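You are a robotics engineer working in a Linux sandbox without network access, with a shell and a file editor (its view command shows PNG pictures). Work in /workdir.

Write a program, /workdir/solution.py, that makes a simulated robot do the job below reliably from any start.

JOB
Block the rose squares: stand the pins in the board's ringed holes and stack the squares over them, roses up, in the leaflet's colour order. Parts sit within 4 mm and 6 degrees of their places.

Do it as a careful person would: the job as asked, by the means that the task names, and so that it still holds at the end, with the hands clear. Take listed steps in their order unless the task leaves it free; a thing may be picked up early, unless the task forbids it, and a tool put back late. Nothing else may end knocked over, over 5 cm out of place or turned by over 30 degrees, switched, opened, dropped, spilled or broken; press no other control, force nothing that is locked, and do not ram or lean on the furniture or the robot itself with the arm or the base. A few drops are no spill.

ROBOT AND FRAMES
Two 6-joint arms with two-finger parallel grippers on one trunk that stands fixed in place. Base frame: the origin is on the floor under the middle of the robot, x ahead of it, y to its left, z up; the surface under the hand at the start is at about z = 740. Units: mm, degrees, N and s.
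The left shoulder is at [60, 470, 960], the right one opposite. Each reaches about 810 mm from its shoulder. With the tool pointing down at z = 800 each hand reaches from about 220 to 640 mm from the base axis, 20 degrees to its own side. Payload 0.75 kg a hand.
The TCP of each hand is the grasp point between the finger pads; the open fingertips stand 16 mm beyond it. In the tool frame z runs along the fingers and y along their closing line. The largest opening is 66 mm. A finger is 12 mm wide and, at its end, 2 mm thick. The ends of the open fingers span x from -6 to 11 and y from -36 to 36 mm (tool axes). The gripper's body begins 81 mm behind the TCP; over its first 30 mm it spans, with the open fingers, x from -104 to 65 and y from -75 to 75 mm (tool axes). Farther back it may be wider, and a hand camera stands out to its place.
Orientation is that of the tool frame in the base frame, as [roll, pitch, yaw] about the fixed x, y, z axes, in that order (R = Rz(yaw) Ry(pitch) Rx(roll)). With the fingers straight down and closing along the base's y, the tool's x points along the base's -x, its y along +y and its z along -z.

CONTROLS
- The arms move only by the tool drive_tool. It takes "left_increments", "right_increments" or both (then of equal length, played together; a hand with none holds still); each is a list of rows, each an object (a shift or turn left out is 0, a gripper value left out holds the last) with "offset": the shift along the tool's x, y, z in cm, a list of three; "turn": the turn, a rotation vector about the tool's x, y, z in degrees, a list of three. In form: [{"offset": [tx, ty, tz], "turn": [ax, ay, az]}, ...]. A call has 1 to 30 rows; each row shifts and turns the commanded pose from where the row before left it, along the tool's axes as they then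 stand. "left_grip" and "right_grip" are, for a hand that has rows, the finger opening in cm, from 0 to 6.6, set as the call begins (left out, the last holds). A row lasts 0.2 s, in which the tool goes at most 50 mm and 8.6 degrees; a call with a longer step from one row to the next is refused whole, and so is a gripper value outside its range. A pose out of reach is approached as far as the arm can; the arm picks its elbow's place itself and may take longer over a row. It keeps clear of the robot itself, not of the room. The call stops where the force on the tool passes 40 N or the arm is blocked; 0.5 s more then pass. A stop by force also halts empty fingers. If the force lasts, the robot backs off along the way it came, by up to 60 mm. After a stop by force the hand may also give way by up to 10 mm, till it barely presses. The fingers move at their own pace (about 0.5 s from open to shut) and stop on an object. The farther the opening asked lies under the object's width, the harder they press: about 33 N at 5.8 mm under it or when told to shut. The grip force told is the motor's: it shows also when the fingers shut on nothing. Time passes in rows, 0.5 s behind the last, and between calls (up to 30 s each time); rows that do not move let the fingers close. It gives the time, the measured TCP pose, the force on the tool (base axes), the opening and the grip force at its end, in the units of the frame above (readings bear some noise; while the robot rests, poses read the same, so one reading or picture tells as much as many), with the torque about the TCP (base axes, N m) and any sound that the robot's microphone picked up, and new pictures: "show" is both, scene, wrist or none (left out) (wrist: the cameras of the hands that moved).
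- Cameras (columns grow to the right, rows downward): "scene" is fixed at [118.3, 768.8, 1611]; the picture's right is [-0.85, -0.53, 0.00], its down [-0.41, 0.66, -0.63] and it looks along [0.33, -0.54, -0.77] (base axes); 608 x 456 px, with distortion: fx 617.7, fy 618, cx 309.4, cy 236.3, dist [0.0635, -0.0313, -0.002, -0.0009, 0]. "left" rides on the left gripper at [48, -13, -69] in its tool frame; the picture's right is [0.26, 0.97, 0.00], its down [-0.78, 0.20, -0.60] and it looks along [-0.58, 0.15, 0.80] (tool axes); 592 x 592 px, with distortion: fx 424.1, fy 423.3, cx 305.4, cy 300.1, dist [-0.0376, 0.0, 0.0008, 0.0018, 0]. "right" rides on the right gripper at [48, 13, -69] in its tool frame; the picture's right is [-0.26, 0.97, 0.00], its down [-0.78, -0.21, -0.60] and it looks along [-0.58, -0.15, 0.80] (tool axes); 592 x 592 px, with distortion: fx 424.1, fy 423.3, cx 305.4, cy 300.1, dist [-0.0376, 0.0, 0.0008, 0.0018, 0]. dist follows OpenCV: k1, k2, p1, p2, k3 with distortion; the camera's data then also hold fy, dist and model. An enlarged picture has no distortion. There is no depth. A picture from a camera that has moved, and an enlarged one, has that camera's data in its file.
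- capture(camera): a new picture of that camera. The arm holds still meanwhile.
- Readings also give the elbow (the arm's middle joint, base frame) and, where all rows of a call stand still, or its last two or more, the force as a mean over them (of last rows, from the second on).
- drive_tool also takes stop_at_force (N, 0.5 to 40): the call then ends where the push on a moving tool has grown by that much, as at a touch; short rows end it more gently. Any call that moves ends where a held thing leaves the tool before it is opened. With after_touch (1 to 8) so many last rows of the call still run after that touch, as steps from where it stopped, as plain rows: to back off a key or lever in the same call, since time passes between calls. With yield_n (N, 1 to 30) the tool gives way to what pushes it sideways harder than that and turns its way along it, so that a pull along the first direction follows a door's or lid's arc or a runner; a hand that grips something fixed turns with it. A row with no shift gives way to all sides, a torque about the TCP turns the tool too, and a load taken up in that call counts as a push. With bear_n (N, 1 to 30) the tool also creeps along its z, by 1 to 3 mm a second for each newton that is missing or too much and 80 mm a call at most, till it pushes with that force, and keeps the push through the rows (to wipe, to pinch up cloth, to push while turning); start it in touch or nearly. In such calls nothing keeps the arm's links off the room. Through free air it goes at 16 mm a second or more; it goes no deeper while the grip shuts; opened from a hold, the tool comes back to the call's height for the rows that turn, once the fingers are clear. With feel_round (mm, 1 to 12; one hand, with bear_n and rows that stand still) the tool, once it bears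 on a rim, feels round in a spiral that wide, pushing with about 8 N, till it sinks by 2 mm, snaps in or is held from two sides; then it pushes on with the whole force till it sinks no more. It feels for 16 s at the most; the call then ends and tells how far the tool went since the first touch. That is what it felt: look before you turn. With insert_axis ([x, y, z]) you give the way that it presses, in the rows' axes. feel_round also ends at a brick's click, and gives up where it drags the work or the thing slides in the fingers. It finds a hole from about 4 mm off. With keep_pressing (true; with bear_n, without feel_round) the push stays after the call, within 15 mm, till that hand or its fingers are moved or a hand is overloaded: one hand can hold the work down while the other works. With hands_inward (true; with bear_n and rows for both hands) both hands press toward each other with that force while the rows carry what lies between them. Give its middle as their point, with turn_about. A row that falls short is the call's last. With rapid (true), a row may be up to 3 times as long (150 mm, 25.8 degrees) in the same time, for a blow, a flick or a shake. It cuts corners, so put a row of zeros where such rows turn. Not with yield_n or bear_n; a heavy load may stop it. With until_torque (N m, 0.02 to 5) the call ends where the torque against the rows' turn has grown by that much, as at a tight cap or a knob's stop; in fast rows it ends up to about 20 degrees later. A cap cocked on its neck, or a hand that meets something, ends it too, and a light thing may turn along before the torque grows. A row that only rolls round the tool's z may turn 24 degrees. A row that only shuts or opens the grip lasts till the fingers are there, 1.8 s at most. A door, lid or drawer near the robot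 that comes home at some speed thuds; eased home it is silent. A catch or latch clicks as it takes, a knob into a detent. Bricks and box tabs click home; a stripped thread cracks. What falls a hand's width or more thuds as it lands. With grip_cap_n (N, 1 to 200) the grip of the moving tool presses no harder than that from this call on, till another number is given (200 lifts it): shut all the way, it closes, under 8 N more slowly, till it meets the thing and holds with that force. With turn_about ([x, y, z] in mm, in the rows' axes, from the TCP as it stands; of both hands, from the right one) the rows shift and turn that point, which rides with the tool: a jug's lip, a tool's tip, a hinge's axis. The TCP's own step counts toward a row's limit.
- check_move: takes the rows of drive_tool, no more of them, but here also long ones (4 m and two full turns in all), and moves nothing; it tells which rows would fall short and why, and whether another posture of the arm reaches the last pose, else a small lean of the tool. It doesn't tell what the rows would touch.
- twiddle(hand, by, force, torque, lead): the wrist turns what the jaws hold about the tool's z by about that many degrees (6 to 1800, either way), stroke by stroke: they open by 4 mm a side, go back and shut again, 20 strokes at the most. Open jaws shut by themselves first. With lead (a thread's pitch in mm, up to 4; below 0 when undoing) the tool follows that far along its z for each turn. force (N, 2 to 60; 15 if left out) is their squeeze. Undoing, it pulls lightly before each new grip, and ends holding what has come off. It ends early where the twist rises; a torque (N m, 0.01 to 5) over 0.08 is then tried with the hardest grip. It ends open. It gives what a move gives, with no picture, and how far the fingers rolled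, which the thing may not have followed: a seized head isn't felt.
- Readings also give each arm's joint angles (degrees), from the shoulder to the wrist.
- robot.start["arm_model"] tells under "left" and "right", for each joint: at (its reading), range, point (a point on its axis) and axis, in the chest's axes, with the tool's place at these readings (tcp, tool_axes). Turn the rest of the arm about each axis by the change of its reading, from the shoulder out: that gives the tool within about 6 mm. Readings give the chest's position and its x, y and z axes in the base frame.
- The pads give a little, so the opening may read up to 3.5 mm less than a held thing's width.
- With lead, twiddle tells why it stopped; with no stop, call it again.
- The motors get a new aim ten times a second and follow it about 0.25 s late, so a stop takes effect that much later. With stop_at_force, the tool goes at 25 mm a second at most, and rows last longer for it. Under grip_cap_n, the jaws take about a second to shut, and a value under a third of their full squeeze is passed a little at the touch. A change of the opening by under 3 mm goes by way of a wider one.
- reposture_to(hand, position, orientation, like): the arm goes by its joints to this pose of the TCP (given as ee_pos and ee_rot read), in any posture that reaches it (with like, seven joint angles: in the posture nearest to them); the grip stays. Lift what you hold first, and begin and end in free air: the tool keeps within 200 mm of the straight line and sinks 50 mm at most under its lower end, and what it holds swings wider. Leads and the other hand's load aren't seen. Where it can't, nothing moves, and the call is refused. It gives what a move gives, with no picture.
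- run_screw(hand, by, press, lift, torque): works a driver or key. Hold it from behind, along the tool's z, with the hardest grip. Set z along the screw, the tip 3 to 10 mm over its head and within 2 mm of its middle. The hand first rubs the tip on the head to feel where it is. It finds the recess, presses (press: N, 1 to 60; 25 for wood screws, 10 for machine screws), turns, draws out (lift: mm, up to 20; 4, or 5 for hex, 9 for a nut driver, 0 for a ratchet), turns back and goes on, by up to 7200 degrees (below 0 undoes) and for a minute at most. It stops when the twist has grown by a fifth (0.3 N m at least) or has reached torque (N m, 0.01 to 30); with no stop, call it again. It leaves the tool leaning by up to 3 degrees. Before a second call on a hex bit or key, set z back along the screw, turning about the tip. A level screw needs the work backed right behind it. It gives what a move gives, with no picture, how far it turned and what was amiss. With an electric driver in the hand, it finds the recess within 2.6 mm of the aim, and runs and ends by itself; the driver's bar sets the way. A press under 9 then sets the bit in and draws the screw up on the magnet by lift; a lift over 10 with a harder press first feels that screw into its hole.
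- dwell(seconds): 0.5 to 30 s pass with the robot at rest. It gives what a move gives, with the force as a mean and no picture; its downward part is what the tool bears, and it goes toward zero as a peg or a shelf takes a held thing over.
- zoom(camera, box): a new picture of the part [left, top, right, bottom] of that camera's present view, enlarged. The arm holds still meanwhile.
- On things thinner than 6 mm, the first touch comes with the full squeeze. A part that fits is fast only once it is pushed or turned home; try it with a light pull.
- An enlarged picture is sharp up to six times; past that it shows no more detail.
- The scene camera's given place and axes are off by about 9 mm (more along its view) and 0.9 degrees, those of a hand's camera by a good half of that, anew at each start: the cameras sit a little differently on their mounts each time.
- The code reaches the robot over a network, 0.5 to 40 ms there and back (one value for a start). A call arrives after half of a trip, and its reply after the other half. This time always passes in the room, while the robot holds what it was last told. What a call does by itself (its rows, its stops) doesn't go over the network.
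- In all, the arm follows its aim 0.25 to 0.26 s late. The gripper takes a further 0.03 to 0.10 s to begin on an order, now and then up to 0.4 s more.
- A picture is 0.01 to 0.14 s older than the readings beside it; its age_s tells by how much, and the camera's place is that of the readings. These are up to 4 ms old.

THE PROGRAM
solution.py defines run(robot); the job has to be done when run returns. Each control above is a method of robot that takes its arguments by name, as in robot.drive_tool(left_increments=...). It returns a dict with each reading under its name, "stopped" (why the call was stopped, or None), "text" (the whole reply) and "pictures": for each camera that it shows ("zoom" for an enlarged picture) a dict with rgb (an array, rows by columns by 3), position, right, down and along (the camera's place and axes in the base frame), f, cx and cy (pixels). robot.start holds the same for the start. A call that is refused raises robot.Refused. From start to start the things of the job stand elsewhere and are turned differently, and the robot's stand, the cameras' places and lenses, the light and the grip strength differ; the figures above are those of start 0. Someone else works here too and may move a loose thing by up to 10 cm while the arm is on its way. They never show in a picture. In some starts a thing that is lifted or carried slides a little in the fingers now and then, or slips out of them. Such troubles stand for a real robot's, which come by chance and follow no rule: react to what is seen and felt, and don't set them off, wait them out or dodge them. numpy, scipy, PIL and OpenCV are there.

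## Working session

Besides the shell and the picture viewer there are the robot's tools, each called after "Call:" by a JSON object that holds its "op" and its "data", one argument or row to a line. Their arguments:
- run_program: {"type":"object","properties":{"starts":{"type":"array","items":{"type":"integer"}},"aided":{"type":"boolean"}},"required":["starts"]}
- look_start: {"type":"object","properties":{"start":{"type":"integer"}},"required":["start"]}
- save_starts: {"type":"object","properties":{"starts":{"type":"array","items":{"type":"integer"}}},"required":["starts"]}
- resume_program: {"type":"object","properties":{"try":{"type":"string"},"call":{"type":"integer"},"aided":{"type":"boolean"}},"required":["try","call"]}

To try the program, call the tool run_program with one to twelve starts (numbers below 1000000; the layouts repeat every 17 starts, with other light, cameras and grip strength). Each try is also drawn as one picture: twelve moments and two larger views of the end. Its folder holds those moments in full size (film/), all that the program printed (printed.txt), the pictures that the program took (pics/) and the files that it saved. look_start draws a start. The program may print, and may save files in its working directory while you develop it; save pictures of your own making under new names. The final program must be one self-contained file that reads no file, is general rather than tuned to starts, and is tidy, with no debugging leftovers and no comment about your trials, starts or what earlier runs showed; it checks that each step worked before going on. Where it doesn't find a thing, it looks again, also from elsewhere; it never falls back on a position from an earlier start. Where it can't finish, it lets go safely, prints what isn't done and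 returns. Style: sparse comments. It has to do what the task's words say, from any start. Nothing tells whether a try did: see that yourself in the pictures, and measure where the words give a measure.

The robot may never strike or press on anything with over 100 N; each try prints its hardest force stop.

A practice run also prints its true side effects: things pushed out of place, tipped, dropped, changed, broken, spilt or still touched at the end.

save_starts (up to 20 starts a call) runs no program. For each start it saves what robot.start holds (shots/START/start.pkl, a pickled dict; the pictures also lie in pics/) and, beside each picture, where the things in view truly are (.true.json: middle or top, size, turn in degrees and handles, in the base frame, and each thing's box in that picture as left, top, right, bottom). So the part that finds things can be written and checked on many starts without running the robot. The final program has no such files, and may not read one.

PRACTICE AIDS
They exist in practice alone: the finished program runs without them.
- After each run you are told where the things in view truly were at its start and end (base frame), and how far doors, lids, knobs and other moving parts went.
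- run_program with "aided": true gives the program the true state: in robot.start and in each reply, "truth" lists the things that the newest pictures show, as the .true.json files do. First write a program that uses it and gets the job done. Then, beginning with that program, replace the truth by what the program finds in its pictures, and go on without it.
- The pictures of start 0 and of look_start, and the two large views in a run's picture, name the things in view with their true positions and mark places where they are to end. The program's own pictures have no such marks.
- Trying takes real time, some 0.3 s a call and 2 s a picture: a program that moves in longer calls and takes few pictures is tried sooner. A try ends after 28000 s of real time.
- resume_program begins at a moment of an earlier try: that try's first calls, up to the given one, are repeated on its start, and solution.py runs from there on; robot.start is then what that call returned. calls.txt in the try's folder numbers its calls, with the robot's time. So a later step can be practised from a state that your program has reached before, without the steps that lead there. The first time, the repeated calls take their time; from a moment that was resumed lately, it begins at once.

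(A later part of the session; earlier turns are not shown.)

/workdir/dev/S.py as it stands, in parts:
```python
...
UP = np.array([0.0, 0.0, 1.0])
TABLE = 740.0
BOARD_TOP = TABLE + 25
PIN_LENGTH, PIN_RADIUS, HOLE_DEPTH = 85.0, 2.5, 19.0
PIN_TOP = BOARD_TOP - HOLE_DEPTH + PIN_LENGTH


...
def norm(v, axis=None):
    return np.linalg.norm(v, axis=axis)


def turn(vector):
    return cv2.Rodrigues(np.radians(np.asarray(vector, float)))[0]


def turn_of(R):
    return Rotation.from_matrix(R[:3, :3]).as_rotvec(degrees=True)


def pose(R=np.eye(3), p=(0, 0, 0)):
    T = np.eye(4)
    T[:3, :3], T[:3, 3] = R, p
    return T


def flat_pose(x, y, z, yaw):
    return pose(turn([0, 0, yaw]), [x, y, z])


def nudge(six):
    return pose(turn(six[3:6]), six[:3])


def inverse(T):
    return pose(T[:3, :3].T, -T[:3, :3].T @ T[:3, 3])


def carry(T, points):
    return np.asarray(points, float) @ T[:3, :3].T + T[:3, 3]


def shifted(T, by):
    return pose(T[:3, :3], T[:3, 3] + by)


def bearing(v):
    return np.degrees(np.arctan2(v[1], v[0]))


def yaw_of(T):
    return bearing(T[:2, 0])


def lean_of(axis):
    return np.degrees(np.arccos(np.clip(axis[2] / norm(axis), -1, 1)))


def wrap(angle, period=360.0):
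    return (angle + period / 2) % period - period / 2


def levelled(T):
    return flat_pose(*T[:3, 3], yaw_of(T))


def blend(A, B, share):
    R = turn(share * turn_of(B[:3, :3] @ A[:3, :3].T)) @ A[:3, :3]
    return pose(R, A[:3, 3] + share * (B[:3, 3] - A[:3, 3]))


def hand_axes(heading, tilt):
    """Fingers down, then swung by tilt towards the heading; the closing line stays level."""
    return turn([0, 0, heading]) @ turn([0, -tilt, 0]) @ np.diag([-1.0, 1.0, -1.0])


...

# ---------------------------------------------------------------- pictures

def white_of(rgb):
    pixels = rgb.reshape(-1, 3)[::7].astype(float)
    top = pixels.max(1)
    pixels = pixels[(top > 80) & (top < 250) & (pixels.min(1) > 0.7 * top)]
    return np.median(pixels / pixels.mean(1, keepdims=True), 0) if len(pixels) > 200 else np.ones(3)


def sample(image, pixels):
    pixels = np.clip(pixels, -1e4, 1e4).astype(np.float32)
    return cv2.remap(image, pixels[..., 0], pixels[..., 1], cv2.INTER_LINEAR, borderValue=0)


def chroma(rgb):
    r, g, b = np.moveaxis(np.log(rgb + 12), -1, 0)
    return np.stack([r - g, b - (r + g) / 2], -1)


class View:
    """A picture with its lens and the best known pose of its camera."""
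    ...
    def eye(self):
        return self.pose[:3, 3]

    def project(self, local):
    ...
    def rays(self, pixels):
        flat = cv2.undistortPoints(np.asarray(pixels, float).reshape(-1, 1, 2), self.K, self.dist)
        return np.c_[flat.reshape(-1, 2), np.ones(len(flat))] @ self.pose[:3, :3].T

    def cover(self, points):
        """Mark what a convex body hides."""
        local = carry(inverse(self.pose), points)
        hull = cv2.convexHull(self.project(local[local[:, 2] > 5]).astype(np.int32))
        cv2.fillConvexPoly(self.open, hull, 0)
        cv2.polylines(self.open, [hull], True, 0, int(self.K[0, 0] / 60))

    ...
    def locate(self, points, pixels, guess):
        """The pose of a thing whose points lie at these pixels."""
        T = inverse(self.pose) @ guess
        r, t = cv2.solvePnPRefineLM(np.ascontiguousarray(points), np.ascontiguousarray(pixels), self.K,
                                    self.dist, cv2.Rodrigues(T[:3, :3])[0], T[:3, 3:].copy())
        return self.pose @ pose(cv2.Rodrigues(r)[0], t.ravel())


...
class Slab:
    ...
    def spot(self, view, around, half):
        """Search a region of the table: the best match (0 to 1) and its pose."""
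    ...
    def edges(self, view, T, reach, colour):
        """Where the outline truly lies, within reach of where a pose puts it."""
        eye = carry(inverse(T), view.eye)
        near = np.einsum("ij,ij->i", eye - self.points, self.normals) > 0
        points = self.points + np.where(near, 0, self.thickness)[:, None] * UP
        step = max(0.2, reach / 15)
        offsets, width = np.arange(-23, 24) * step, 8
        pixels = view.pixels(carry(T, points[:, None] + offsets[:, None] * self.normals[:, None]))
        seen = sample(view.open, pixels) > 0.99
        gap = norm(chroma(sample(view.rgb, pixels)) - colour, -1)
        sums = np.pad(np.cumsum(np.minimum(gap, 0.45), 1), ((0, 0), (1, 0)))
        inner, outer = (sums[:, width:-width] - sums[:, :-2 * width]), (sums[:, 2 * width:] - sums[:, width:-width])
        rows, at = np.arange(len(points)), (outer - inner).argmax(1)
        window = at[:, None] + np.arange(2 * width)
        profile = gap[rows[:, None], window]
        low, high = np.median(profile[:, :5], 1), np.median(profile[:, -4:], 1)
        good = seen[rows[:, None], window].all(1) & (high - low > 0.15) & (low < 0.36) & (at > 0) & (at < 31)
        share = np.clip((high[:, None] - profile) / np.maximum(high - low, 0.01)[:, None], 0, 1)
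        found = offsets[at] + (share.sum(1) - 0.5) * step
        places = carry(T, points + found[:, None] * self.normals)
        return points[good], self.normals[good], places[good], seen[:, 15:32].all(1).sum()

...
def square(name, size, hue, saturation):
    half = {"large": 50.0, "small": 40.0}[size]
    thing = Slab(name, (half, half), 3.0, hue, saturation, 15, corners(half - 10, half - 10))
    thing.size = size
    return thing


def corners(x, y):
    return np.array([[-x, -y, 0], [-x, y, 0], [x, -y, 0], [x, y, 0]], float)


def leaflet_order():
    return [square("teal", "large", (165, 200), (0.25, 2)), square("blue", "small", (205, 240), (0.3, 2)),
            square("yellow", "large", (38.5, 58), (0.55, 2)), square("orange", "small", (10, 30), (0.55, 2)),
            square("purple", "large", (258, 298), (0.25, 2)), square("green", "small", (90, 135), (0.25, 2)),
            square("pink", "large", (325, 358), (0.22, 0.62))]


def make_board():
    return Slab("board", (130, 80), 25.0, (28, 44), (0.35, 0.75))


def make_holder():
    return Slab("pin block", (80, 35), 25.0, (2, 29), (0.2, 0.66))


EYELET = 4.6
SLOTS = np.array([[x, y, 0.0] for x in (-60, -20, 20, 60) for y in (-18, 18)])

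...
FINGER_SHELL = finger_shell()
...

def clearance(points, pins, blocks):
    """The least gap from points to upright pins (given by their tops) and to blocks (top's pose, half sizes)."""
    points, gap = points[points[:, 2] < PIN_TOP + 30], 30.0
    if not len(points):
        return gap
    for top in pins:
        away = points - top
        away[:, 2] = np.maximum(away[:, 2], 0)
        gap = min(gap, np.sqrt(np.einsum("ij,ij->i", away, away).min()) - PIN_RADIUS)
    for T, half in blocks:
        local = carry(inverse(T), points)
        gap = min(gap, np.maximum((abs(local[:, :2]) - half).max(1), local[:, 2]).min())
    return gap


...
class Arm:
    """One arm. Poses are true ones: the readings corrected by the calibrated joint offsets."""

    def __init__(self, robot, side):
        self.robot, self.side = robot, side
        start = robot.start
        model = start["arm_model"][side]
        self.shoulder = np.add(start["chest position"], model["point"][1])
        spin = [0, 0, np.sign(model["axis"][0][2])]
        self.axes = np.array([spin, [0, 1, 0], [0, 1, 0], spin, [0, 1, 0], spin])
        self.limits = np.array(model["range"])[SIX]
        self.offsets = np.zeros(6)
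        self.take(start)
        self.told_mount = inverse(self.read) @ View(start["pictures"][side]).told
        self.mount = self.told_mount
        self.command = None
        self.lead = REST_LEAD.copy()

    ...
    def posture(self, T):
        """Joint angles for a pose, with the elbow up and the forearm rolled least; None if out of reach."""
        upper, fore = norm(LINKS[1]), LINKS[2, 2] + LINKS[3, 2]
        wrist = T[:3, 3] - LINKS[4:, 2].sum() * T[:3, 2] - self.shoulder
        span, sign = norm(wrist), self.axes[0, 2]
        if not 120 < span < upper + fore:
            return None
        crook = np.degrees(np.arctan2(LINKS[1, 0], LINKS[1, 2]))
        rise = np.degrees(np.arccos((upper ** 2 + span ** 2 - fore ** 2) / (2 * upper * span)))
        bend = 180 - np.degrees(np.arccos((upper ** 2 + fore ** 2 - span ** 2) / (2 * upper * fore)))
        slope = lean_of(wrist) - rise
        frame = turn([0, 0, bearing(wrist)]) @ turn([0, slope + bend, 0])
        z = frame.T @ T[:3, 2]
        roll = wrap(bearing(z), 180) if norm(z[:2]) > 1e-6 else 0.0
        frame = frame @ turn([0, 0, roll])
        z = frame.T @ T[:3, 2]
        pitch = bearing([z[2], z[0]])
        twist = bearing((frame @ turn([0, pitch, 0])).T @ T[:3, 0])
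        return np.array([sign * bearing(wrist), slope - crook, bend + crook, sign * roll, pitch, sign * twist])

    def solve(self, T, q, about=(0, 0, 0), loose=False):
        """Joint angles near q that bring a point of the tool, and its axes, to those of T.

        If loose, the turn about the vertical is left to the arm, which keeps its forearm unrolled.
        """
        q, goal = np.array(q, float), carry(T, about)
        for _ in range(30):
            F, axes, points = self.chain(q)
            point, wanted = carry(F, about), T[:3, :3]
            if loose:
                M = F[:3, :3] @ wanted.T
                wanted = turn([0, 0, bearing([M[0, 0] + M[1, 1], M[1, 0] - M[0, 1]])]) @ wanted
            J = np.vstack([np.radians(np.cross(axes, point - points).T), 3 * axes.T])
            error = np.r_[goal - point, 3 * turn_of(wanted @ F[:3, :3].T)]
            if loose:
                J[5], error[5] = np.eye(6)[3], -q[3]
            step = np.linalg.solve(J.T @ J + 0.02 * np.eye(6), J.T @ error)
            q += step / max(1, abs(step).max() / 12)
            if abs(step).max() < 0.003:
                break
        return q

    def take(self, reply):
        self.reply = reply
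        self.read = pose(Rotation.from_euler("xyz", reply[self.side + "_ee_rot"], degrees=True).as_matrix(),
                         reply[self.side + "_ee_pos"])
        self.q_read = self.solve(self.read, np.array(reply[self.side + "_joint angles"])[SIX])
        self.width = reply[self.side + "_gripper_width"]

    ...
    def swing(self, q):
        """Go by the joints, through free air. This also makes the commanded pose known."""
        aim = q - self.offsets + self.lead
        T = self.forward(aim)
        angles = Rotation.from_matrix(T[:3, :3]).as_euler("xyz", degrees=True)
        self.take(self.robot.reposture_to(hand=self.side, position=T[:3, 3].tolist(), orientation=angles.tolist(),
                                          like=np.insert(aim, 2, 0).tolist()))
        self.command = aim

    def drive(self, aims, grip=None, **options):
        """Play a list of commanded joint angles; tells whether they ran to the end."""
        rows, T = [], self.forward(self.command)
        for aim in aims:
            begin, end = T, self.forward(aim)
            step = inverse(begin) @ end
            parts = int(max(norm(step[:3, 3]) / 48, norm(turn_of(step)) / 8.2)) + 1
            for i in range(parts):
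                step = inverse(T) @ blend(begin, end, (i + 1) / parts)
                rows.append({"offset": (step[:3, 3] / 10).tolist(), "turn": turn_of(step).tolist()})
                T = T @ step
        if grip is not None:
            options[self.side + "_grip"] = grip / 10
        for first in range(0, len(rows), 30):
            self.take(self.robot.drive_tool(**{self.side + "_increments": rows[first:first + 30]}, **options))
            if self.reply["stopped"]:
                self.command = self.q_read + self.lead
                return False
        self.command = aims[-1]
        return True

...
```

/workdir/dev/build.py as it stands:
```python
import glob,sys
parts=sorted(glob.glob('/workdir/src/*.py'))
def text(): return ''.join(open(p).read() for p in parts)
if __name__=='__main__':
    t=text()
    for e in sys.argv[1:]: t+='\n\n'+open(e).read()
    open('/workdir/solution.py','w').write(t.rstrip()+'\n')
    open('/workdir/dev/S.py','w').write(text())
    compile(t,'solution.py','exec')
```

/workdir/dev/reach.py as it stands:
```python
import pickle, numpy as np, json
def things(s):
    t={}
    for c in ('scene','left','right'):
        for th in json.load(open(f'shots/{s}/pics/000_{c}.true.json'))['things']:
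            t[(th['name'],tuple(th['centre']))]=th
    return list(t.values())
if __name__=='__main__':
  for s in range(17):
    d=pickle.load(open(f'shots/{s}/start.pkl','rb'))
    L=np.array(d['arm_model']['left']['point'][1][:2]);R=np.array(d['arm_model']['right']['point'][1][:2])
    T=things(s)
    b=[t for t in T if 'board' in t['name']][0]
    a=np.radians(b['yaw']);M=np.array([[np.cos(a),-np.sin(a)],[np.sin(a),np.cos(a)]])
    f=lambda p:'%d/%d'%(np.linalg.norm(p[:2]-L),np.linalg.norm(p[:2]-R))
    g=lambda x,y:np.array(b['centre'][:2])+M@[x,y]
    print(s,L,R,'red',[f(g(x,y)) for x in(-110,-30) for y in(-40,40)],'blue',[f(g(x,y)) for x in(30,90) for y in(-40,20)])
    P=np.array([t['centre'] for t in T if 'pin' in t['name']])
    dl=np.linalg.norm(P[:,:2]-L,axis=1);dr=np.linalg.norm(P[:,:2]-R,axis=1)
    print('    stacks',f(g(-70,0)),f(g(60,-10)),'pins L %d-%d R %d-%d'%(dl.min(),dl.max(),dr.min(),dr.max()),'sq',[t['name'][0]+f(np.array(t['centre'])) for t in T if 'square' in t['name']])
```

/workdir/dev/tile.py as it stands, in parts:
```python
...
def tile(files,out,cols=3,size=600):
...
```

```bash
cd /workdir && cat > src/d_board.py <<'E'
# ---------------------------------------------------------------- the board's holes

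HOLES = np.array([[x, y, DECK] for x in range(-110, 111, 20) for y in range(-60, 61, 20)])
RINGS = {"large": corners(40, 40) + [-70, 0, DECK], "small": corners(30, 30) + [60, -10, DECK]}
CHAMFER = 0.7


def hole_pixels(view, board, window):
    scale, deck = 3, board @ pose(p=DECK * UP)
    plan, seen = view.plan(deck, (130, 80), scale), view.plan(deck, (130, 80), scale, view.open)
    grey = np.log(plan[..., 0] + plan[..., 1] + 8)
    radius = np.hypot(*np.mgrid[-15:16, -15:16]) / scale
    core, rim = (radius < 2.6).astype(np.float32), ((radius > 3.2) & (radius < 4.4)).astype(np.float32)
    darkness = cv2.filter2D(grey, -1, rim / rim.sum() - core / core.sum())
    angles, radii = np.arange(16) * np.pi / 8, np.arange(1.2, 4.6, 0.1)
    spokes = np.c_[np.cos(angles), np.sin(angles)]
    w, points, places = int(window * scale), [], []
    for hole in HOLES:
        j, i = ((hole[:2] + [130, 80]) * scale).astype(int)
        patch = darkness[i - w:i + w + 1, j - w:j + w + 1]
        di, dj = np.unravel_index(patch.argmax(), patch.shape)
        if patch[di, dj] < 0.17 or min(di, dj) == 0 or max(di, dj) == 2 * w or seen[i, j] < 1:
            continue
        middle = np.array([j + dj - w, i + di - w])
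        profile = sample(grey, middle + scale * spokes[:, None] * radii[None, :, None])
        around = profile[:, -6:].mean(1)
        red, green, blue = plan[middle[1] - 14:middle[1] + 15, middle[0] - 14:middle[0] + 15].mean((0, 1))
        if np.ptp(around) > 0.45 or blue > 0.75 * red or not 0.6 * red < green < 0.95 * red:
            continue
        rise = np.maximum(np.diff(np.exp(profile - around[:, None]), axis=1), 0) ** 3
        edge = rise @ (radii[:-1] + 0.05) / (rise.sum(1) + 1e-12)
        points.append(hole - CHAMFER * UP)
        places.append([*(middle / scale - [130, 80] + spokes.T @ edge / 8), 0])
    return np.array(points), view.pixels(carry(deck, np.reshape(places, (-1, 3))))


def track_board(view, board, windows=(6, 2.5, 1.5)):
    """Fit the grid of holes from a guess good to a few millimetres: (pose, points, pixels) or None."""
    for window in windows:
        points, pixels = hole_pixels(view, board, window)
        for _ in range(3):
            if len(points) < 10 or np.linalg.svd(points - points.mean(0))[1][1] < 30:
                return None
            board = view.locate(points, pixels, board)
            error = norm(view.pixels(carry(board, points)) - pixels, 1)
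            good = error < max(2.5 * np.median(error), 0.5)
            points, pixels = points[good], pixels[good]
    millimetres = np.median(error) * norm(board[:3, 3] - view.eye) / view.K[0, 0]
    return (board, points, pixels) if millimetres < 0.45 and lean_of(board[:3, 2]) < 10 else None


def rings_seen(view, board):
    """How many of the red and blue rings show where they belong."""
    angles = np.arange(12) * np.pi / 6
    circle = np.c_[np.cos(angles), np.sin(angles), 0 * angles]
    points = np.vstack(list(RINGS.values()))
    ring, wood = (np.median(chroma(sample(view.rgb, view.pixels(carry(board, points[:, None] + r * circle)))), 1)
                  for r in (6.3, 10))
    return ((ring - wood)[:4, 0] > 0.25).sum() + ((ring - wood)[4:, 1] > 0.5).sum()


def find_bare_board(view, slab, guess):
    """From a rough pose: the outline, then the holes, then by the rings which way round it lies."""
    outline = slab.fit(view, guess, (20, 20, 15, 4, 4, 10), (15, 10, 6, 4))
    for flip in (0, 180) if outline is not None else ():
        found = track_board(view, outline @ flat_pose(0, 0, 0, flip))
        if found and rings_seen(view, found[0]) >= 3:
            return found
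    return None


E
python3 - <<'E'
p='/workdir/src/a_geom.py';t=open(p).read()
t=t.replace("BOARD_TOP = TABLE + 25\nPIN_LENGTH, PIN_RADIUS, HOLE_DEPTH = 85.0, 2.5, 19.0\nPIN_TOP = BOARD_TOP - HOLE_DEPTH + PIN_LENGTH\n","DECK = 25.0\nPIN_LENGTH, PIN_RADIUS, HOLE_DEPTH = 85.0, 2.5, 19.0\nSTANDING = PIN_LENGTH - HOLE_DEPTH\nPIN_TOP = TABLE + DECK + STANDING\n")
open(p,'w').write(t)
p='/workdir/src/c_things.py';t=open(p).read()
t=t.replace("[[x, y, 0.0] for x in (-60","[[x, y, DECK] for x in (-60").replace(", 25.0, (",", DECK, (").replace("(38.5, 58), (0.55, 2)","(37, 58), (0.45, 2)")
open(p,'w').write(t)
p='/workdir/src/e_hand.py';t=open(p).read()
t=t[:t.index('def clearance')]+'''def clearance(points, pins, slabs):
    """The least gap from points to upright pins, given by their tops, and to things lying on the table."""
    points, gap = points[points[:, 2] < PIN_TOP + 20], 20.0
    if not len(points):
        return gap
    for top in pins:
        away = points - top
        away[:, 2] = np.maximum(away[:, 2], 0)
        gap = min(gap, np.sqrt(np.einsum("ij,ij->i", away, away).min()) - PIN_RADIUS)
    for slab in slabs:
        local = carry(inverse(slab.pose), points)
        gap = min(gap, np.maximum((abs(local[:, :2]) - slab.half).max(1), local[:, 2] - slab.thickness).min())
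    return gap


def headroom(points, pins, margin):
    """How far points may sink before they come within a margin of upright pins."""
    room = np.inf
    for top in pins:
        near = np.square(points[:, :2] - top[:2]).sum(1) < (PIN_RADIUS + margin) ** 2
        room = min(room, points[near, 2].min(initial=np.inf) - top[2] - margin)
    return room


def fingertips(views):
    """Pixels of the open fingers' inner corners, from pictures with differing backgrounds."""
    value = cv2.GaussianBlur(np.median([view.rgb.max(2) for view in views], 0), (0, 0), 0.8)
    dark = value < (np.median(value[:120]) + np.median(value[-200:, np.r_[:60, -60:0]])) / 2
    _, labels, stats, middles = cv2.connectedComponentsWithStats(dark.astype(np.uint8))
    pixels = []
    for side in (-1, 1):
        label = 1 + np.argmax(stats[1:, 4] * (side * (middles[1:, 0] - value.shape[1] / 2) > 0))
        y, x = np.nonzero(labels == label)
        outermost = np.argsort(side * x + y)[:3]
        pixels.append([x[outermost].mean() - 0.7 * side, y[outermost].mean() - 0.7])
    return np.array(pixels)


'''
open(p,'w').write(t)
E
cat > src/f_arm.py <<'E'
# ---------------------------------------------------------------- the arms

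LINKS = np.array([[0, 0, 0], [60, 0, 300], [0, 0, 200], [0, 0, 99.7], [0, 0, 104.7], [0, 0, 95.0]])
SIX = [0, 1, 3, 4, 5, 6]
TCP = np.zeros(3)
OPEN = 66.0
# Degrees by which a joint's command leads it: per millimetre of the hand's lever, and against its friction.
SAG = np.array([0, 0.00273, 0.00135, 0.0025, 0.0025, 0])
DRAG, DRAG_BY_LEVER = np.array([0.14, 0.485, 0.32, 0.1, 0.15, 0.12]), np.array([0, 0.0014, 0, 0, 0, 0])


class Camera:
    def __init__(self, robot, name):
        self.robot, self.name = robot, name
        self.white = white_of(robot.start["pictures"][name]["rgb"])
        self.first = View(robot.start["pictures"][name])

    def shoot(self, box=None):
        if box is None:
            return View(self.robot.capture(camera=self.name)["pictures"][self.name], self.white)
        return View(self.robot.zoom(camera=self.name, box=box)["pictures"]["zoom"], self.white)

    def box(self, pixels, margin):
        """A square part of the picture round some pixels."""
        size = np.array(self.first.rgb.shape[1::-1])
        side = int(np.clip(np.ptp(pixels, axis=0).max() + 2 * margin, 100, size.min() - 1))
        corner = np.clip((pixels.min(0) + pixels.max(0) - side) / 2, 0, size - 1 - side).astype(int)
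        return [*corner.tolist(), *(corner + side).tolist()]


class Arm:
    """One arm. Poses are true ones: the readings corrected by the calibrated joint offsets."""

    def __init__(self, robot, side):
        self.robot, self.side, self.camera = robot, side, Camera(robot, side)
        model = robot.start["arm_model"][side]
        self.shoulder = np.add(robot.start["chest position"], model["point"][1])
        spin = [0, 0, np.sign(model["axis"][0][2])]
        self.axes = np.array([spin, [0, 1, 0], [0, 1, 0], spin, [0, 1, 0], spin])
        self.limits = np.array(model["range"])[SIX]
        self.offsets, self.trim = np.zeros(6), np.zeros((2, 6))
        self.take(robot.start)
        self.mount = self.told_mount = inverse(self.tool) @ self.camera.first.pose
        self.command = None

    def chain(self, q):
        R, p, axes, points = np.eye(3), self.shoulder, [], []
        for axis, link, angle in zip(self.axes, LINKS, q):
            axes.append(R @ axis)
            points.append(p)
            R = R @ turn(axis * angle)
            p = p + R @ link
        return pose(R, p), np.array(axes), np.array(points)

    def forward(self, q):
        return self.chain(q)[0]

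    def wrist(self, T):
        return T[:3, 3] - LINKS[4:, 2].sum() * T[:3, 2] - self.shoulder

    def posture(self, T):
        """Joint angles for a pose, with the elbow up and the forearm rolled least; None if out of reach."""
        upper, fore = norm(LINKS[1]), LINKS[2, 2] + LINKS[3, 2]
        wrist = self.wrist(T)
        span, sign = norm(wrist), self.axes[0, 2]
        if not 170 < span < upper + fore - 7:
            return None
        crook = np.degrees(np.arctan2(LINKS[1, 0], LINKS[1, 2]))
        rise = np.degrees(np.arccos((upper ** 2 + span ** 2 - fore ** 2) / (2 * upper * span)))
        bend = 180 - np.degrees(np.arccos((upper ** 2 + fore ** 2 - span ** 2) / (2 * upper * fore)))
        slope = lean_of(wrist) - rise
        frame = turn([0, 0, bearing(wrist)]) @ turn([0, slope + bend, 0])
        z = frame.T @ T[:3, 2]
        roll = wrap(bearing(z), 180) if norm(z[:2]) > 1e-6 else 0.0
        frame = frame @ turn([0, 0, roll])
        z = frame.T @ T[:3, 2]
        pitch = bearing([z[2], z[0]])
        twist = bearing((frame @ turn([0, pitch, 0])).T @ T[:3, 0])
        q = np.array([sign * bearing(wrist), slope - crook, bend + crook, sign * roll, pitch, sign * twist])
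        return q if np.all((q > self.limits[:, 0] + 6) & (q < self.limits[:, 1] - 6)) else None

    def strain(self, T):
        """How awkward a pose is: near full stretch, or with the forearm rolled far."""
        q = self.posture(T)
        if q is None:
            return np.inf
        return max(0, norm(self.wrist(T)) - 570) / 6 + abs(q[3]) / 15 + abs(q[5]) / 60

    def radial(self, point):
        return bearing(point - self.shoulder)

    def solve(self, T, q, about=TCP, loose=False):
        """Joint angles near q that bring a point of the tool, and its axes, to those of T.

        If loose, the turn about the vertical gives way where it would cost a roll of the forearm.
        """
        q, goal, roll = np.array(q, float), carry(T, about), q[3]
        weights = np.array([3, 3, 0.2 if loose else 3])
        for _ in range(30):
            F, axes, points = self.chain(q)
            point = carry(F, about)
            J = np.vstack([np.radians(np.cross(axes, point - points).T), (weights * axes).T, 0.15 * np.eye(6)[3]])
            error = np.r_[goal - point, weights * turn_of(T[:3, :3] @ F[:3, :3].T), 0.15 * (roll - q[3])]
            step = np.linalg.solve(J.T @ J + 0.02 * np.eye(6), J.T @ error)
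            q += step / max(1, abs(step).max() / 12)
            if abs(step).max() < 0.003:
                break
        return q

    def take(self, reply):
        R = Rotation.from_euler("xyz", reply[self.side + "_ee_rot"], degrees=True).as_matrix()
        angles = np.array(reply[self.side + "_joint angles"])[SIX]
        self.q_read = self.solve(pose(R, reply[self.side + "_ee_pos"]), angles)
        self.width, self.stopped, self.at_rest = reply[self.side + "_gripper_width"], reply["stopped"], False

    @property
    def q(self):
        return self.q_read + self.offsets

    @property
    def tool(self):
        return self.forward(self.q)

    def look(self, at=None, margin=20):
        """A picture taken at rest; with points, an enlarged one round them."""
        if not self.at_rest:
            self.take(self.robot.dwell(seconds=0.5))
            self.at_rest = True
        place = self.tool @ self.mount
        box = None if at is None else self.camera.box(self.camera.first.project(carry(inverse(place), at)), margin)
        view = self.camera.shoot(box)
        view.pose, view.q_read = place, self.q_read
        for side in (-1, 1):
            view.cover(carry(self.tool, (FINGER_SHELL + [0, self.width / 2, 0]) * [1, side, 1])[FINGER_SHELL[:, 2] > -62])
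        return view

    def aim(self, q, way=0):
        """The command that holds a posture, or brings the joints to it moving the given way."""
        T, axes, points = self.chain(q)
        lever = -np.einsum("ij,ij->i", np.cross(carry(T, [0, 0, -110]) - points, UP), axes)
        return q - self.offsets - SAG * lever + self.trim[0] + way * (DRAG + DRAG_BY_LEVER * abs(lever) + self.trim[1])

    def swing(self, q):
        """Go by the joints, through free air. This also makes the commanded pose known."""
        aim = self.aim(q, np.sign(q - self.q) * (abs(q - self.q) > 0.3))
        T = self.forward(aim)
        angles = Rotation.from_matrix(T[:3, :3]).as_euler("xyz", degrees=True)
        self.take(self.robot.reposture_to(hand=self.side, position=T[:3, 3].tolist(), orientation=angles.tolist(),
                                          like=np.insert(aim, 2, 0).tolist()))
        self.command = self.aim(self.q) if self.stopped else aim

    def drive(self, aims, grip=None, **options):
        """Play a list of commanded joint angles; tells whether they ran to the end."""
        rows, T = [], self.forward(self.command)
        for aim in aims:
            begin, end = T, self.forward(aim)
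            step = inverse(begin) @ end
            parts = int(max(norm(step[:3, 3]) / 48, norm(turn_of(step)) / 8.2)) + 1
            for i in range(parts):
                step = inverse(T) @ blend(begin, end, (i + 1) / parts)
                rows.append({"offset": (step[:3, 3] / 10).tolist(), "turn": turn_of(step).tolist()})
                T = T @ step
        if grip is not None:
            options[self.side + "_grip"] = grip / 10
        for first in range(0, len(rows), 30):
            self.take(self.robot.drive_tool(**{self.side + "_increments": rows[first:first + 30]}, **options))
            if self.stopped:
                self.command = self.aim(self.q)
                return False
        self.command = aims[-1]
        return True

    def move(self, T, step=25.0, about=TCP, loose=False, free=True, **options):
        """Go in a straight line, leading each joint by its friction; in free air, learn the leads."""
        q = last = first = self.q
        begin, end = self.tool, self.forward(self.solve(T, q, about, loose))
        count = int(max(norm(end[:3, 3] - begin[:3, 3]) / step, norm(turn_of(inverse(begin) @ end)) / 6)) + 1
        aims, way = [], np.zeros(6)
        for i in range(count):
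            q = self.solve(blend(begin, end, (i + 1) / count), q, about)
            moving = abs(q - last) > 0.03
            way, last = np.where(moving, np.sign(q - last), way), np.where(moving, q, last)
            aims.append(self.aim(q, way))
        done = self.drive(aims + [aims[-1], self.aim(q)], **options)
        if done and free:
            error = np.clip(self.q - q, -0.5, 0.5) * (abs(self.q - first) > 0.1) * abs(way)
            self.trim = np.clip(self.trim - 0.1 * np.array([error, error * way]), [[-1.5], [-0.3]], [[1.5], [1]])
        return done

    def settle(self, T, within=0.8, about=TCP, tries=6, **how):
        for _ in range(tries):
            self.move(T, about=about, **how)
            error = carry(self.tool, about) - carry(T, about)
            twist = 0 if how.get("loose") else norm(turn_of(inverse(T) @ self.tool))
            if max(norm(error[:2]), abs(error[2]) / 1.5, twist) < within:
                return True
        return False

    def rise(self, by, **how):
        return self.move(shifted(self.tool, by * UP), loose=True, **how)

    def grip(self, opening, **options):
        return self.drive([self.aim(self.q)] * 4, grip=opening, **options)

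    def vantage(self, target, distance, tilt=0, swerve=0, lowest=PIN_TOP + 45):
        """A posture from which the camera sees a point, a little above the fingers in its picture."""
        sight = self.mount @ [0, -0.26 * distance, 0.966 * distance, 1]
        for lean in range(int(tilt), 65, 3):
            R = hand_axes(self.radial(target) + swerve, lean)
            T = pose(R, target - R @ sight[:3])
            T[2, 3] = max(T[2, 3], lowest)
            if self.posture(T) is not None and norm(self.wrist(T)) < 585:
                return self.posture(T)
        return None

    def calibrate(self, sightings, board, tips=None):
        """Fit the joint offsets, the camera's mount and the board's pose to its holes and to the fingertips."""
        spread = np.r_[0.3, 1, 1, 3, 3, 3, 6, 6, 6, 0.6, 0.6, 0.6, 50, 50, 2, 10]
        board = flat_pose(*board[:2, 3], TABLE, yaw_of(board))

        def unpack(x):
            return x[:6], self.told_mount @ nudge(x[6:12]), shifted(board, x[12:15]) @ flat_pose(0, 0, 0, x[15])

        def misses(T, points, pixels):
            local, lens = carry(T, points), self.camera.first
            return ((lens.project(local) - pixels) * local[:, 2:] / lens.K[0, 0]).ravel()

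        def misfit(x):
            offsets, mount, place = unpack(x)
            parts = [0.3 * x / spread]
            for view, points, pixels in sightings:
                T = inverse(self.forward(view.q_read + offsets) @ mount) @ place
                parts.append(misses(T, points, pixels) * 3 / len(points) ** 0.5)
            if tips is not None:
                parts.append(1.5 * misses(inverse(mount), TIP_CORNERS, tips))
            return np.concatenate(parts)

        fit = least_squares(misfit, np.zeros(16), x_scale=spread, max_nfev=30)
        self.offsets, self.mount, board = unpack(fit.x)
        return board, norm(fit.fun[16:]) / 3 / len(sightings) ** 0.5


TIP_CORNERS = np.array([[5.5, -OPEN / 2, 16], [5.5, OPEN / 2, 16]])


E
cat > src/g_job.py <<'E'
# ---------------------------------------------------------------- the job

ON_TABLE = (10, 10, 2, 0.5, 0.5, 10)


class Bench:
    """The arms and what is known of the things on the table."""

    def __init__(self, robot):
        self.left, self.right = Arm(robot, "left"), Arm(robot, "right")
        self.scene, self.scene_fix = Camera(robot, "scene"), np.eye(4)
        self.board, self.holder, self.squares = make_board(), make_holder(), leaflet_order()
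        self.stocked, self.standing = list(SLOTS), []

    def park(self, arm):
        reach = [110, -300, 60] if arm is self.left else [270, 0, 60]
        point = arm.shoulder + reach
        q = arm.posture(pose(hand_axes(arm.radial(point), 0), point))
        if abs(q - arm.q).max() > 4:
            arm.swing(q)

    def overview(self, at=None):
        self.park(self.right)
        self.park(self.left)
        place = self.scene_fix @ self.scene.first.pose
        box = None if at is None else self.scene.box(self.scene.first.project(carry(inverse(place), at)), 30)
        view = self.scene.shoot(box)
        view.pose = place
        return view

    def survey(self, things):
        view = self.overview()
        for thing in things:
            score, T = thing.spot(view, (480, 80), (300, 600))
            thing.pose = T if score > 0.2 else None

    def calibrate(self, arm, guess, stands):
        sightings, views, board = [], [], guess
        for distance, tilt, swerve in stands:
            q = arm.vantage(carry(board, DECK * UP), distance, tilt, swerve)
            if q is None:
                continue
            arm.swing(q)
            view = arm.look()
            views.append(view)
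            rough = board if sightings else self.board.spot(view, board[:3, 3], (260, 260))[1]
            found = find_bare_board(view, self.board, rough)
            if not found and len(sightings) > 2:
                found = track_board(view, board)
            if found:
                sightings.append((view, *found[1:]))
                board, _ = arm.calibrate(sightings, found[0])
        if len(sightings) < 3:
            return None
        board, error = arm.calibrate(sightings, board, fingertips(views))
        return board if error < 1.5 else None

    def prepare(self):
        self.survey([self.board, self.holder] + self.squares)
        left = self.calibrate(self.left, self.board.pose, [(330, 0, 0), (260, 0, -40), (260, 0, 40), (220, 30, 0),
                                                           (200, 5, 0), (220, 20, 35), (220, 20, -35), (200, 45, 0)])
        self.park(self.left)
        right = self.calibrate(self.right, left, [(380, 0, 0), (330, 0, -30), (330, 0, 30), (300, 40, 0), (420, 20, 0)])
        self.park(self.right)
        # The two arms see the same board only with their waists' offsets put right.
        tangents = [np.radians(np.cross(UP, left[:3, 3] - arm.shoulder))[:2] for arm in (self.left, self.right)]
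        turns = np.linalg.solve(np.c_[tangents[0], -tangents[1]], (right - left)[:2, 3])
        for arm, angle in zip((self.left, self.right), turns):
            arm.offsets[0] += angle * arm.axes[0, 2]
        self.board.pose = pose(p=self.left.shoulder) @ flat_pose(0, 0, 0, turns[0]) @ shifted(left, -self.left.shoulder)
        view = self.overview(carry(self.board.pose, HOLES))
        found = find_bare_board(view, self.board, self.board.spot(view, left[:3, 3], (220, 220))[1])
        if found:
            self.scene_fix = self.board.pose @ inverse(found[0])
        self.survey([self.holder] + self.squares)

    def sight(self, arm, thing, distance=210):
        arm.swing(arm.vantage(carry(thing.pose, thing.thickness * UP), distance))
        view = arm.look()
        score, T = thing.spot(view, thing.pose[:3, 3], thing.half + 130)
        T = thing.fit(view, T, ON_TABLE, (8, 4, 2)) if score > 0.25 else None
        if T is not None:
            thing.pose = levelled(T)
        return T is not None
E
cat > dev/x_common.py <<'E'
import pickle
np.set_printoptions(precision=2,suppress=True,linewidth=200)
LOG=[];TRUTH={}
def keep(tag,view,**kw):
    d=dict(view.__dict__);d['rgb']=cv2.imencode('.png',np.clip(view.rgb,0,255).astype(np.uint8))[1];d['open']=cv2.imencode('.png',view.open.astype(np.uint8))[1]
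    LOG.append(dict(d,tag=tag,**kw));return view
def save(): pickle.dump(LOG,open('log.pkl','wb'))
def truth(reply,name): return [t for t in reply.get('truth',[]) if name in t['name']]
def tell(t): return '%s %s yaw %s tilt %s z %s'%(t['name'][:9],[int(x) for x in t['centre']],t['yaw'],t['tilt'],t['foot_top_z'])
class Spy:
    def __init__(s,r): s.r=r;s.start=r.start;s.Refused=r.Refused;s.truth=[];s.last=None
    def __getattr__(s,k):
        def f(**kw):
            o=getattr(s.r,k)(**kw);s.last=o
            if o.get('truth'): s.truth=o['truth']
            if o.get('stopped'): print('  STOPPED',k,o['stopped'])
            return o
        return f
def near(robot,name,p,r=60): return [tell(t) for t in robot.truth if name in t['name'] and norm(np.array(t['centre'][:2])-p[:2])<r]
E
cat > dev/util.py <<'E'
import pickle,sys,glob,time; sys.path.insert(0,'/workdir/dev')
from S import *
from reach import things
from tile import tile
np.set_printoptions(precision=2,suppress=True,linewidth=200)
def mk(e):
    v=View.__new__(View);v.__dict__.update(e)
    if v.rgb.ndim<3: v.rgb=cv2.imdecode(e['rgb'],1);v.open=cv2.imdecode(e['open'],0).astype(np.float32)
    else: v.open=np.ones(v.rgb.shape[:2],np.float32)
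    v.rgb=v.rgb.astype(np.float32);return v
def bgr(v): return np.ascontiguousarray(np.clip(v.rgb,0,255).astype(np.uint8)[...,::-1])
def dots(im,px,c=(0,255,0),r=1):
    for p in np.reshape(px,(-1,2)): cv2.circle(im,(int(np.clip(p[0],-1e4,1e4)*16),int(np.clip(p[1],-1e4,1e4)*16)),r*16,c,-1,cv2.LINE_AA,4)
    return im
def label(im,s): cv2.putText(im,str(s),(5,22),0,.7,(0,0,0),4);cv2.putText(im,str(s),(5,22),0,.7,(0,255,255),2);return im
class Fake:
    def __init__(s,n): s.start=pickle.load(open(f'/workdir/shots/{n%17}/start.pkl','rb'))
def log(run): return pickle.load(open(glob.glob(f'/workdir/runs/{run}/log.pkl')[-1],'rb'))
E
cat > dev/show.py <<'E'
from util import *
L=log(sys.argv[1])
if len(sys.argv)==2: print(' '.join('%d:%s'%(i,e['tag']) for i,e in enumerate(L)));sys.exit()
idx=eval(sys.argv[4])
if isinstance(idx,str): idx=[i for i,e in enumerate(L) if e['tag']==idx][:24]
tile([label(bgr(mk(L[i])),'%d %s'%(i,L[i]['tag'])) for i in idx],'/workdir/dev/t.png',int(sys.argv[2]),int(sys.argv[3]))
E
cat > dev/x4.py <<'E'
_cal=Arm.calibrate
def cal(self,S,board,tips=None):
    if tips is not None:
        _,e0=_cal(self,S,board);v=View.__new__(View);v.__dict__.update(self.camera.first.__dict__);v.pose=self.mount;r=v.rays(tips)
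        hit=v.eye+r*((16-v.eye[2])/r[:,2])[:,None];print(self.side,len(S),'hand-eye only: rms %.2f'%e0,(inverse(self.told_mount)@self.mount)[:3,3],'tips at z16',hit[:,:2].ravel())
    B,e=_cal(self,S,board,tips)
    if tips is not None: print('   off',self.offsets,'mount',(inverse(self.told_mount)@self.mount)[:3,3],'rms %.2f'%e,B[:3,3])
    return B,e
Arm.calibrate=cal
_look=Arm.look
def look(self,*a,**k): return keep(TAG[0],_look(self,*a,**k),tool=self.tool,width=self.width,side=self.side)
Arm.look=look;TAG=['cal']
def run(robot):
    robot=Spy(robot);b=Bench(robot)
    try:
        b.prepare();print('waists',b.left.offsets[0],b.right.offsets[0],'board',b.board.pose[:3,3],yaw_of(b.board.pose),'fix',turn_of(b.scene_fix))
        keep('scene',b.overview());print([t['size'] for t in robot.truth if t['name']=='pin block']);T0=robot.truth
        for th in[b.holder]+b.squares:
            t=min([t for t in T0 if t['name'][-5:] in('block','quare')],key=lambda t:norm(t['centre'][:2]-th.pose[:2,3]));e0=th.pose[:2,3]-t['centre'][:2]
            arm=b.left if th.pose[1,3]>20 else b.right;b.park(b.right if arm is b.left else b.left);TAG[0]=th.name;ok=b.sight(arm,th);LOG[-1]['T']=th.pose
            print(th.name,'scene',e0.round(0),ok,(th.pose[:3,3]-[*t['centre'][:2],740]).round(1),'%.1f'%wrap(yaw_of(th.pose)-t['yaw'],th.period),th.support[:2])
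    finally: save()
E
python3 dev/build.py dev/x_common.py dev/x4.py
```

```text
(no output)
```

Call:
{"op": "run_program", "data": {
  "starts": [2,6],
  "aided": true
}}

```text
start 2: the program crashed; ended at 61 s after 53 calls; force stops 0; side effects: none; picture: runs/011_start2/film.png
truly, at the start (base frame, mm): blocking board middle [528.0, 113.0, 752.0], turned -88.0 degrees; blocking pin middle [362.0, 176.0, 789.0], turned -88.0 degrees; blocking pin middle [398.0, 177.0, 789.0], turned -88.0 degrees; blocking pin middle [364.0, 136.0, 789.0], turned -88.0 degrees; blocking pin middle [400.0, 137.0, 789.0], turned -88.0 degrees; large rose square middle [336.0, 302.0, 747.0], turned -105.0 degrees; large rose square middle [519.0, -113.0, 747.0], turned -70.0 degrees; large rose square middle [504.0, 350.0, 747.0], turned -89.0 degrees; large rose square middle [332.0, -147.0, 747.0], turned 38.0 degrees; blocking pin middle [365.0, 96.0, 789.0], turned -88.0 degrees; blocking pin middle [401.0, 97.0, 789.0], turned -88.0 degrees; blocking pin middle [367.0, 56.0, 789.0], turned -88.0 degrees; blocking pin middle [403.0, 57.0, 789.0], turned -88.0 degrees; small rose square middle [400.0, -299.0, 747.0], turned -82.0 degrees; small rose square middle [374.0, 440.0, 747.0], turned -137.0 degrees; small rose square middle [526.0, -273.0, 747.0], turned -55.0 degrees
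truly, at the end (base frame, mm): blocking board middle [528.0, 113.0, 752.0], turned -88.0 degrees; blocking pin middle [362.0, 176.0, 789.0], turned -88.0 degrees; blocking pin middle [398.0, 177.0, 789.0], turned -88.0 degrees; blocking pin middle [364.0, 136.0, 789.0], turned -88.0 degrees; blocking pin middle [400.0, 137.0, 789.0], turned -88.0 degrees; large rose square middle [336.0, 302.0, 747.0], turned -105.0 degrees; large rose square middle [519.0, -113.0, 747.0], turned -70.0 degrees; large rose square middle [504.0, 350.0, 747.0], turned -89.0 degrees; blocking pin middle [365.0, 96.0, 789.0], turned -88.0 degrees; blocking pin middle [401.0, 97.0, 789.0], turned -88.0 degrees; blocking pin middle [367.0, 56.0, 789.0], turned -88.0 degrees; blocking pin middle [403.0, 57.0, 789.0], turned -88.0 degrees; small rose square middle [400.0, -299.0, 747.0], turned -82.0 degrees; small rose square middle [374.0, 440.0, 747.0], turned -137.0 degrees; small rose square middle [526.0, -273.0, 747.0], turned -55.0 degrees; pin block middle [384.0, 117.0, 752.0], turned -88.0 degrees
left 8 hand-eye only: rms 0.55 [ -1.07  -2.8  -10.41] tips at z16 [  7.82 -33.07   7.1   33.45]
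   off [-0.    0.6  -1.1   0.48 -3.12  1.55] mount [ -2.18  -1.04 -10.41] rms 0.60 [543.21 110.88 740.86]
right 5 hand-eye only: rms 0.17 [  1.96  -0.71 -12.87] tips at z16 [  8.14 -31.72   8.77  34.75]
   off [ 0.   -0.28  0.18 -0.04 -0.16 -0.51] mount [  1.42   2.36 -11.25] rms 0.30 [528.83 114.01 742.76]
waists 0.6465803678424371 -1.0183292093526284 board [539.13 105.45 740.86] -87.51594719420324 fix [0. 0. 0.]
[]
pin block scene [  66. -187.] True [  61.1 -189.9   -2. ] 14.7 (np.int64(44), np.int64(101))
teal scene [22.  6.] True [15.7 -4.9 -0.7] 0.1 (np.int64(154), np.int64(168))
Traceback (most recent call last):
  File "solution.py", line 813, in run
    t=min([t for t in T0 if t['name'][-5:] in('block','quare')],key=lambda t:norm(t['centre'][:2]-th.pose[:2,3]));e0=th.pose[:2,3]-t['centre'][:2]
  File "solution.py", line 813, in <lambda>
    t=min([t for t in T0 if t['name'][-5:] in('block','quare')],key=lambda t:norm(t['centre'][:2]-th.pose[:2,3]));e0=th.pose[:2,3]-t['centre'][:2]
                                                                                                  ~~~~~~~^^^^^^
TypeError: 'NoneType' object is not subscriptable

start 6: the program crashed; ended at 55 s after 44 calls; force stops 0; side effects: none; picture: runs/011_start6/film.png
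truly, at the start (base frame, mm): blocking board middle [634.0, 97.0, 752.0], turned -88.0 degrees; blocking pin middle [388.0, 89.0, 789.0], turned -87.0 degrees; blocking pin middle [424.0, 90.0, 789.0], turned -87.0 degrees; blocking pin middle [390.0, 49.0, 789.0], turned -87.0 degrees; blocking pin middle [426.0, 50.0, 789.0], turned -87.0 degrees; large rose square middle [456.0, 240.0, 747.0], turned -29.0 degrees; large rose square middle [648.0, -191.0, 747.0], turned -19.0 degrees; large rose square middle [680.0, 309.0, 747.0], turned -18.0 degrees; large rose square middle [436.0, -146.0, 747.0], turned -1.0 degrees; blocking pin middle [392.0, 9.0, 789.0], turned -87.0 degrees; blocking pin middle [428.0, 11.0, 789.0], turned -87.0 degrees; blocking pin middle [394.0, -31.0, 789.0], turned -87.0 degrees; blocking pin middle [430.0, -29.0, 789.0], turned -87.0 degrees; small rose square middle [435.0, -336.0, 747.0], turned -147.0 degrees; small rose square middle [591.0, 450.0, 747.0], turned -174.0 degrees; small rose square middle [609.0, -338.0, 747.0], turned 92.0 degrees
truly, at the end (base frame, mm): blocking board middle [634.0, 97.0, 752.0], turned -88.0 degrees; blocking pin middle [388.0, 89.0, 789.0], turned -87.0 degrees; blocking pin middle [424.0, 90.0, 789.0], turned -87.0 degrees; blocking pin middle [390.0, 49.0, 789.0], turned -87.0 degrees; blocking pin middle [426.0, 50.0, 789.0], turned -87.0 degrees; large rose square middle [456.0, 240.0, 747.0], turned -29.0 degrees; large rose square middle [648.0, -191.0, 747.0], turned -19.0 degrees; large rose square middle [680.0, 309.0, 747.0], turned -18.0 degrees; large rose square middle [436.0, -146.0, 747.0], turned -1.0 degrees; blocking pin middle [392.0, 9.0, 789.0], turned -87.0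 degrees; blocking pin middle [428.0, 11.0, 789.0], turned -87.0 degrees; blocking pin middle [394.0, -31.0, 789.0], turned -87.0 degrees; blocking pin middle [430.0, -29.0, 789.0], turned -87.0 degrees; small rose square middle [435.0, -336.0, 747.0], turned -147.0 degrees; small rose square middle [591.0, 450.0, 747.0], turned -174.0 degrees; small rose square middle [609.0, -338.0, 747.0], turned 92.0 degrees
left 8 hand-eye only: rms 0.20 [-4.69  3.35 -2.95] tips at z16 [  9.27 -33.13   9.13  32.87]
   off [-0.    0.24 -0.49 -1.14  1.78  0.07] mount [-5.73  6.92 -2.83] rms 0.40 [632.54 100.85 743.27]
right 4 hand-eye only: rms 0.14 [-0.52  2.28  2.17] tips at z16 [32.02 55.53 -4.11 11.93]
   off [ 0.01 -0.76  3.27 -2.26 -5.9  -0.36] mount [-4.83 -9.57 84.92] rms 14.35 [703.   134.27 739.18]
Traceback (most recent call last):
  File "solution.py", line 810, in run
    b.prepare();print('waists',b.left.offsets[0],b.right.offsets[0],'board',b.board.pose[:3,3],yaw_of(b.board.pose),'fix',turn_of(b.scene_fix))
    ~~~~~~~~~^^
  File "solution.py", line 754, in prepare
    turns = np.linalg.solve(np.c_[tangents[0], -tangents[1]], (right - left)[:2, 3])
                                                               ~~~~~~^~~~~~
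TypeError: unsupported operand type(s) for -: 'NoneType' and 'float'
```

```bash
cd /workdir && cat > dev/v1.py <<'E'
from util import *
ims=[]
for run,idx in(('011_start2',[13,14,15]),('011_start6',[8,9,10])):
    L=log(run)
    for i in idx:
        v=mk(L[i]);im=bgr(v);im[v.open<.5]//=2;im[...,2][v.open<.5]+=60
        if 'T' in L[i]:
            th=[t for t in [make_holder()]+leaflet_order() if t.name==L[i]['tag']][0];dots(im,v.pixels(carry(L[i]['T'],th.points)));dots(im,v.pixels(carry(L[i]['T'],th.points+th.thickness*UP)),(255,255,0))
        ims.append(label(im,L[i]['tag']))
tile(ims,'dev/t.png',3,592)
E
python3 dev/v1.py; grep -l block runs/011_start2/* runs/011_start2/pics/*.json 2>/dev/null | head -3
```

```text
runs/011_start2/log.pkl
runs/011_start2/printed.txt
runs/011_start2/solution.py
```

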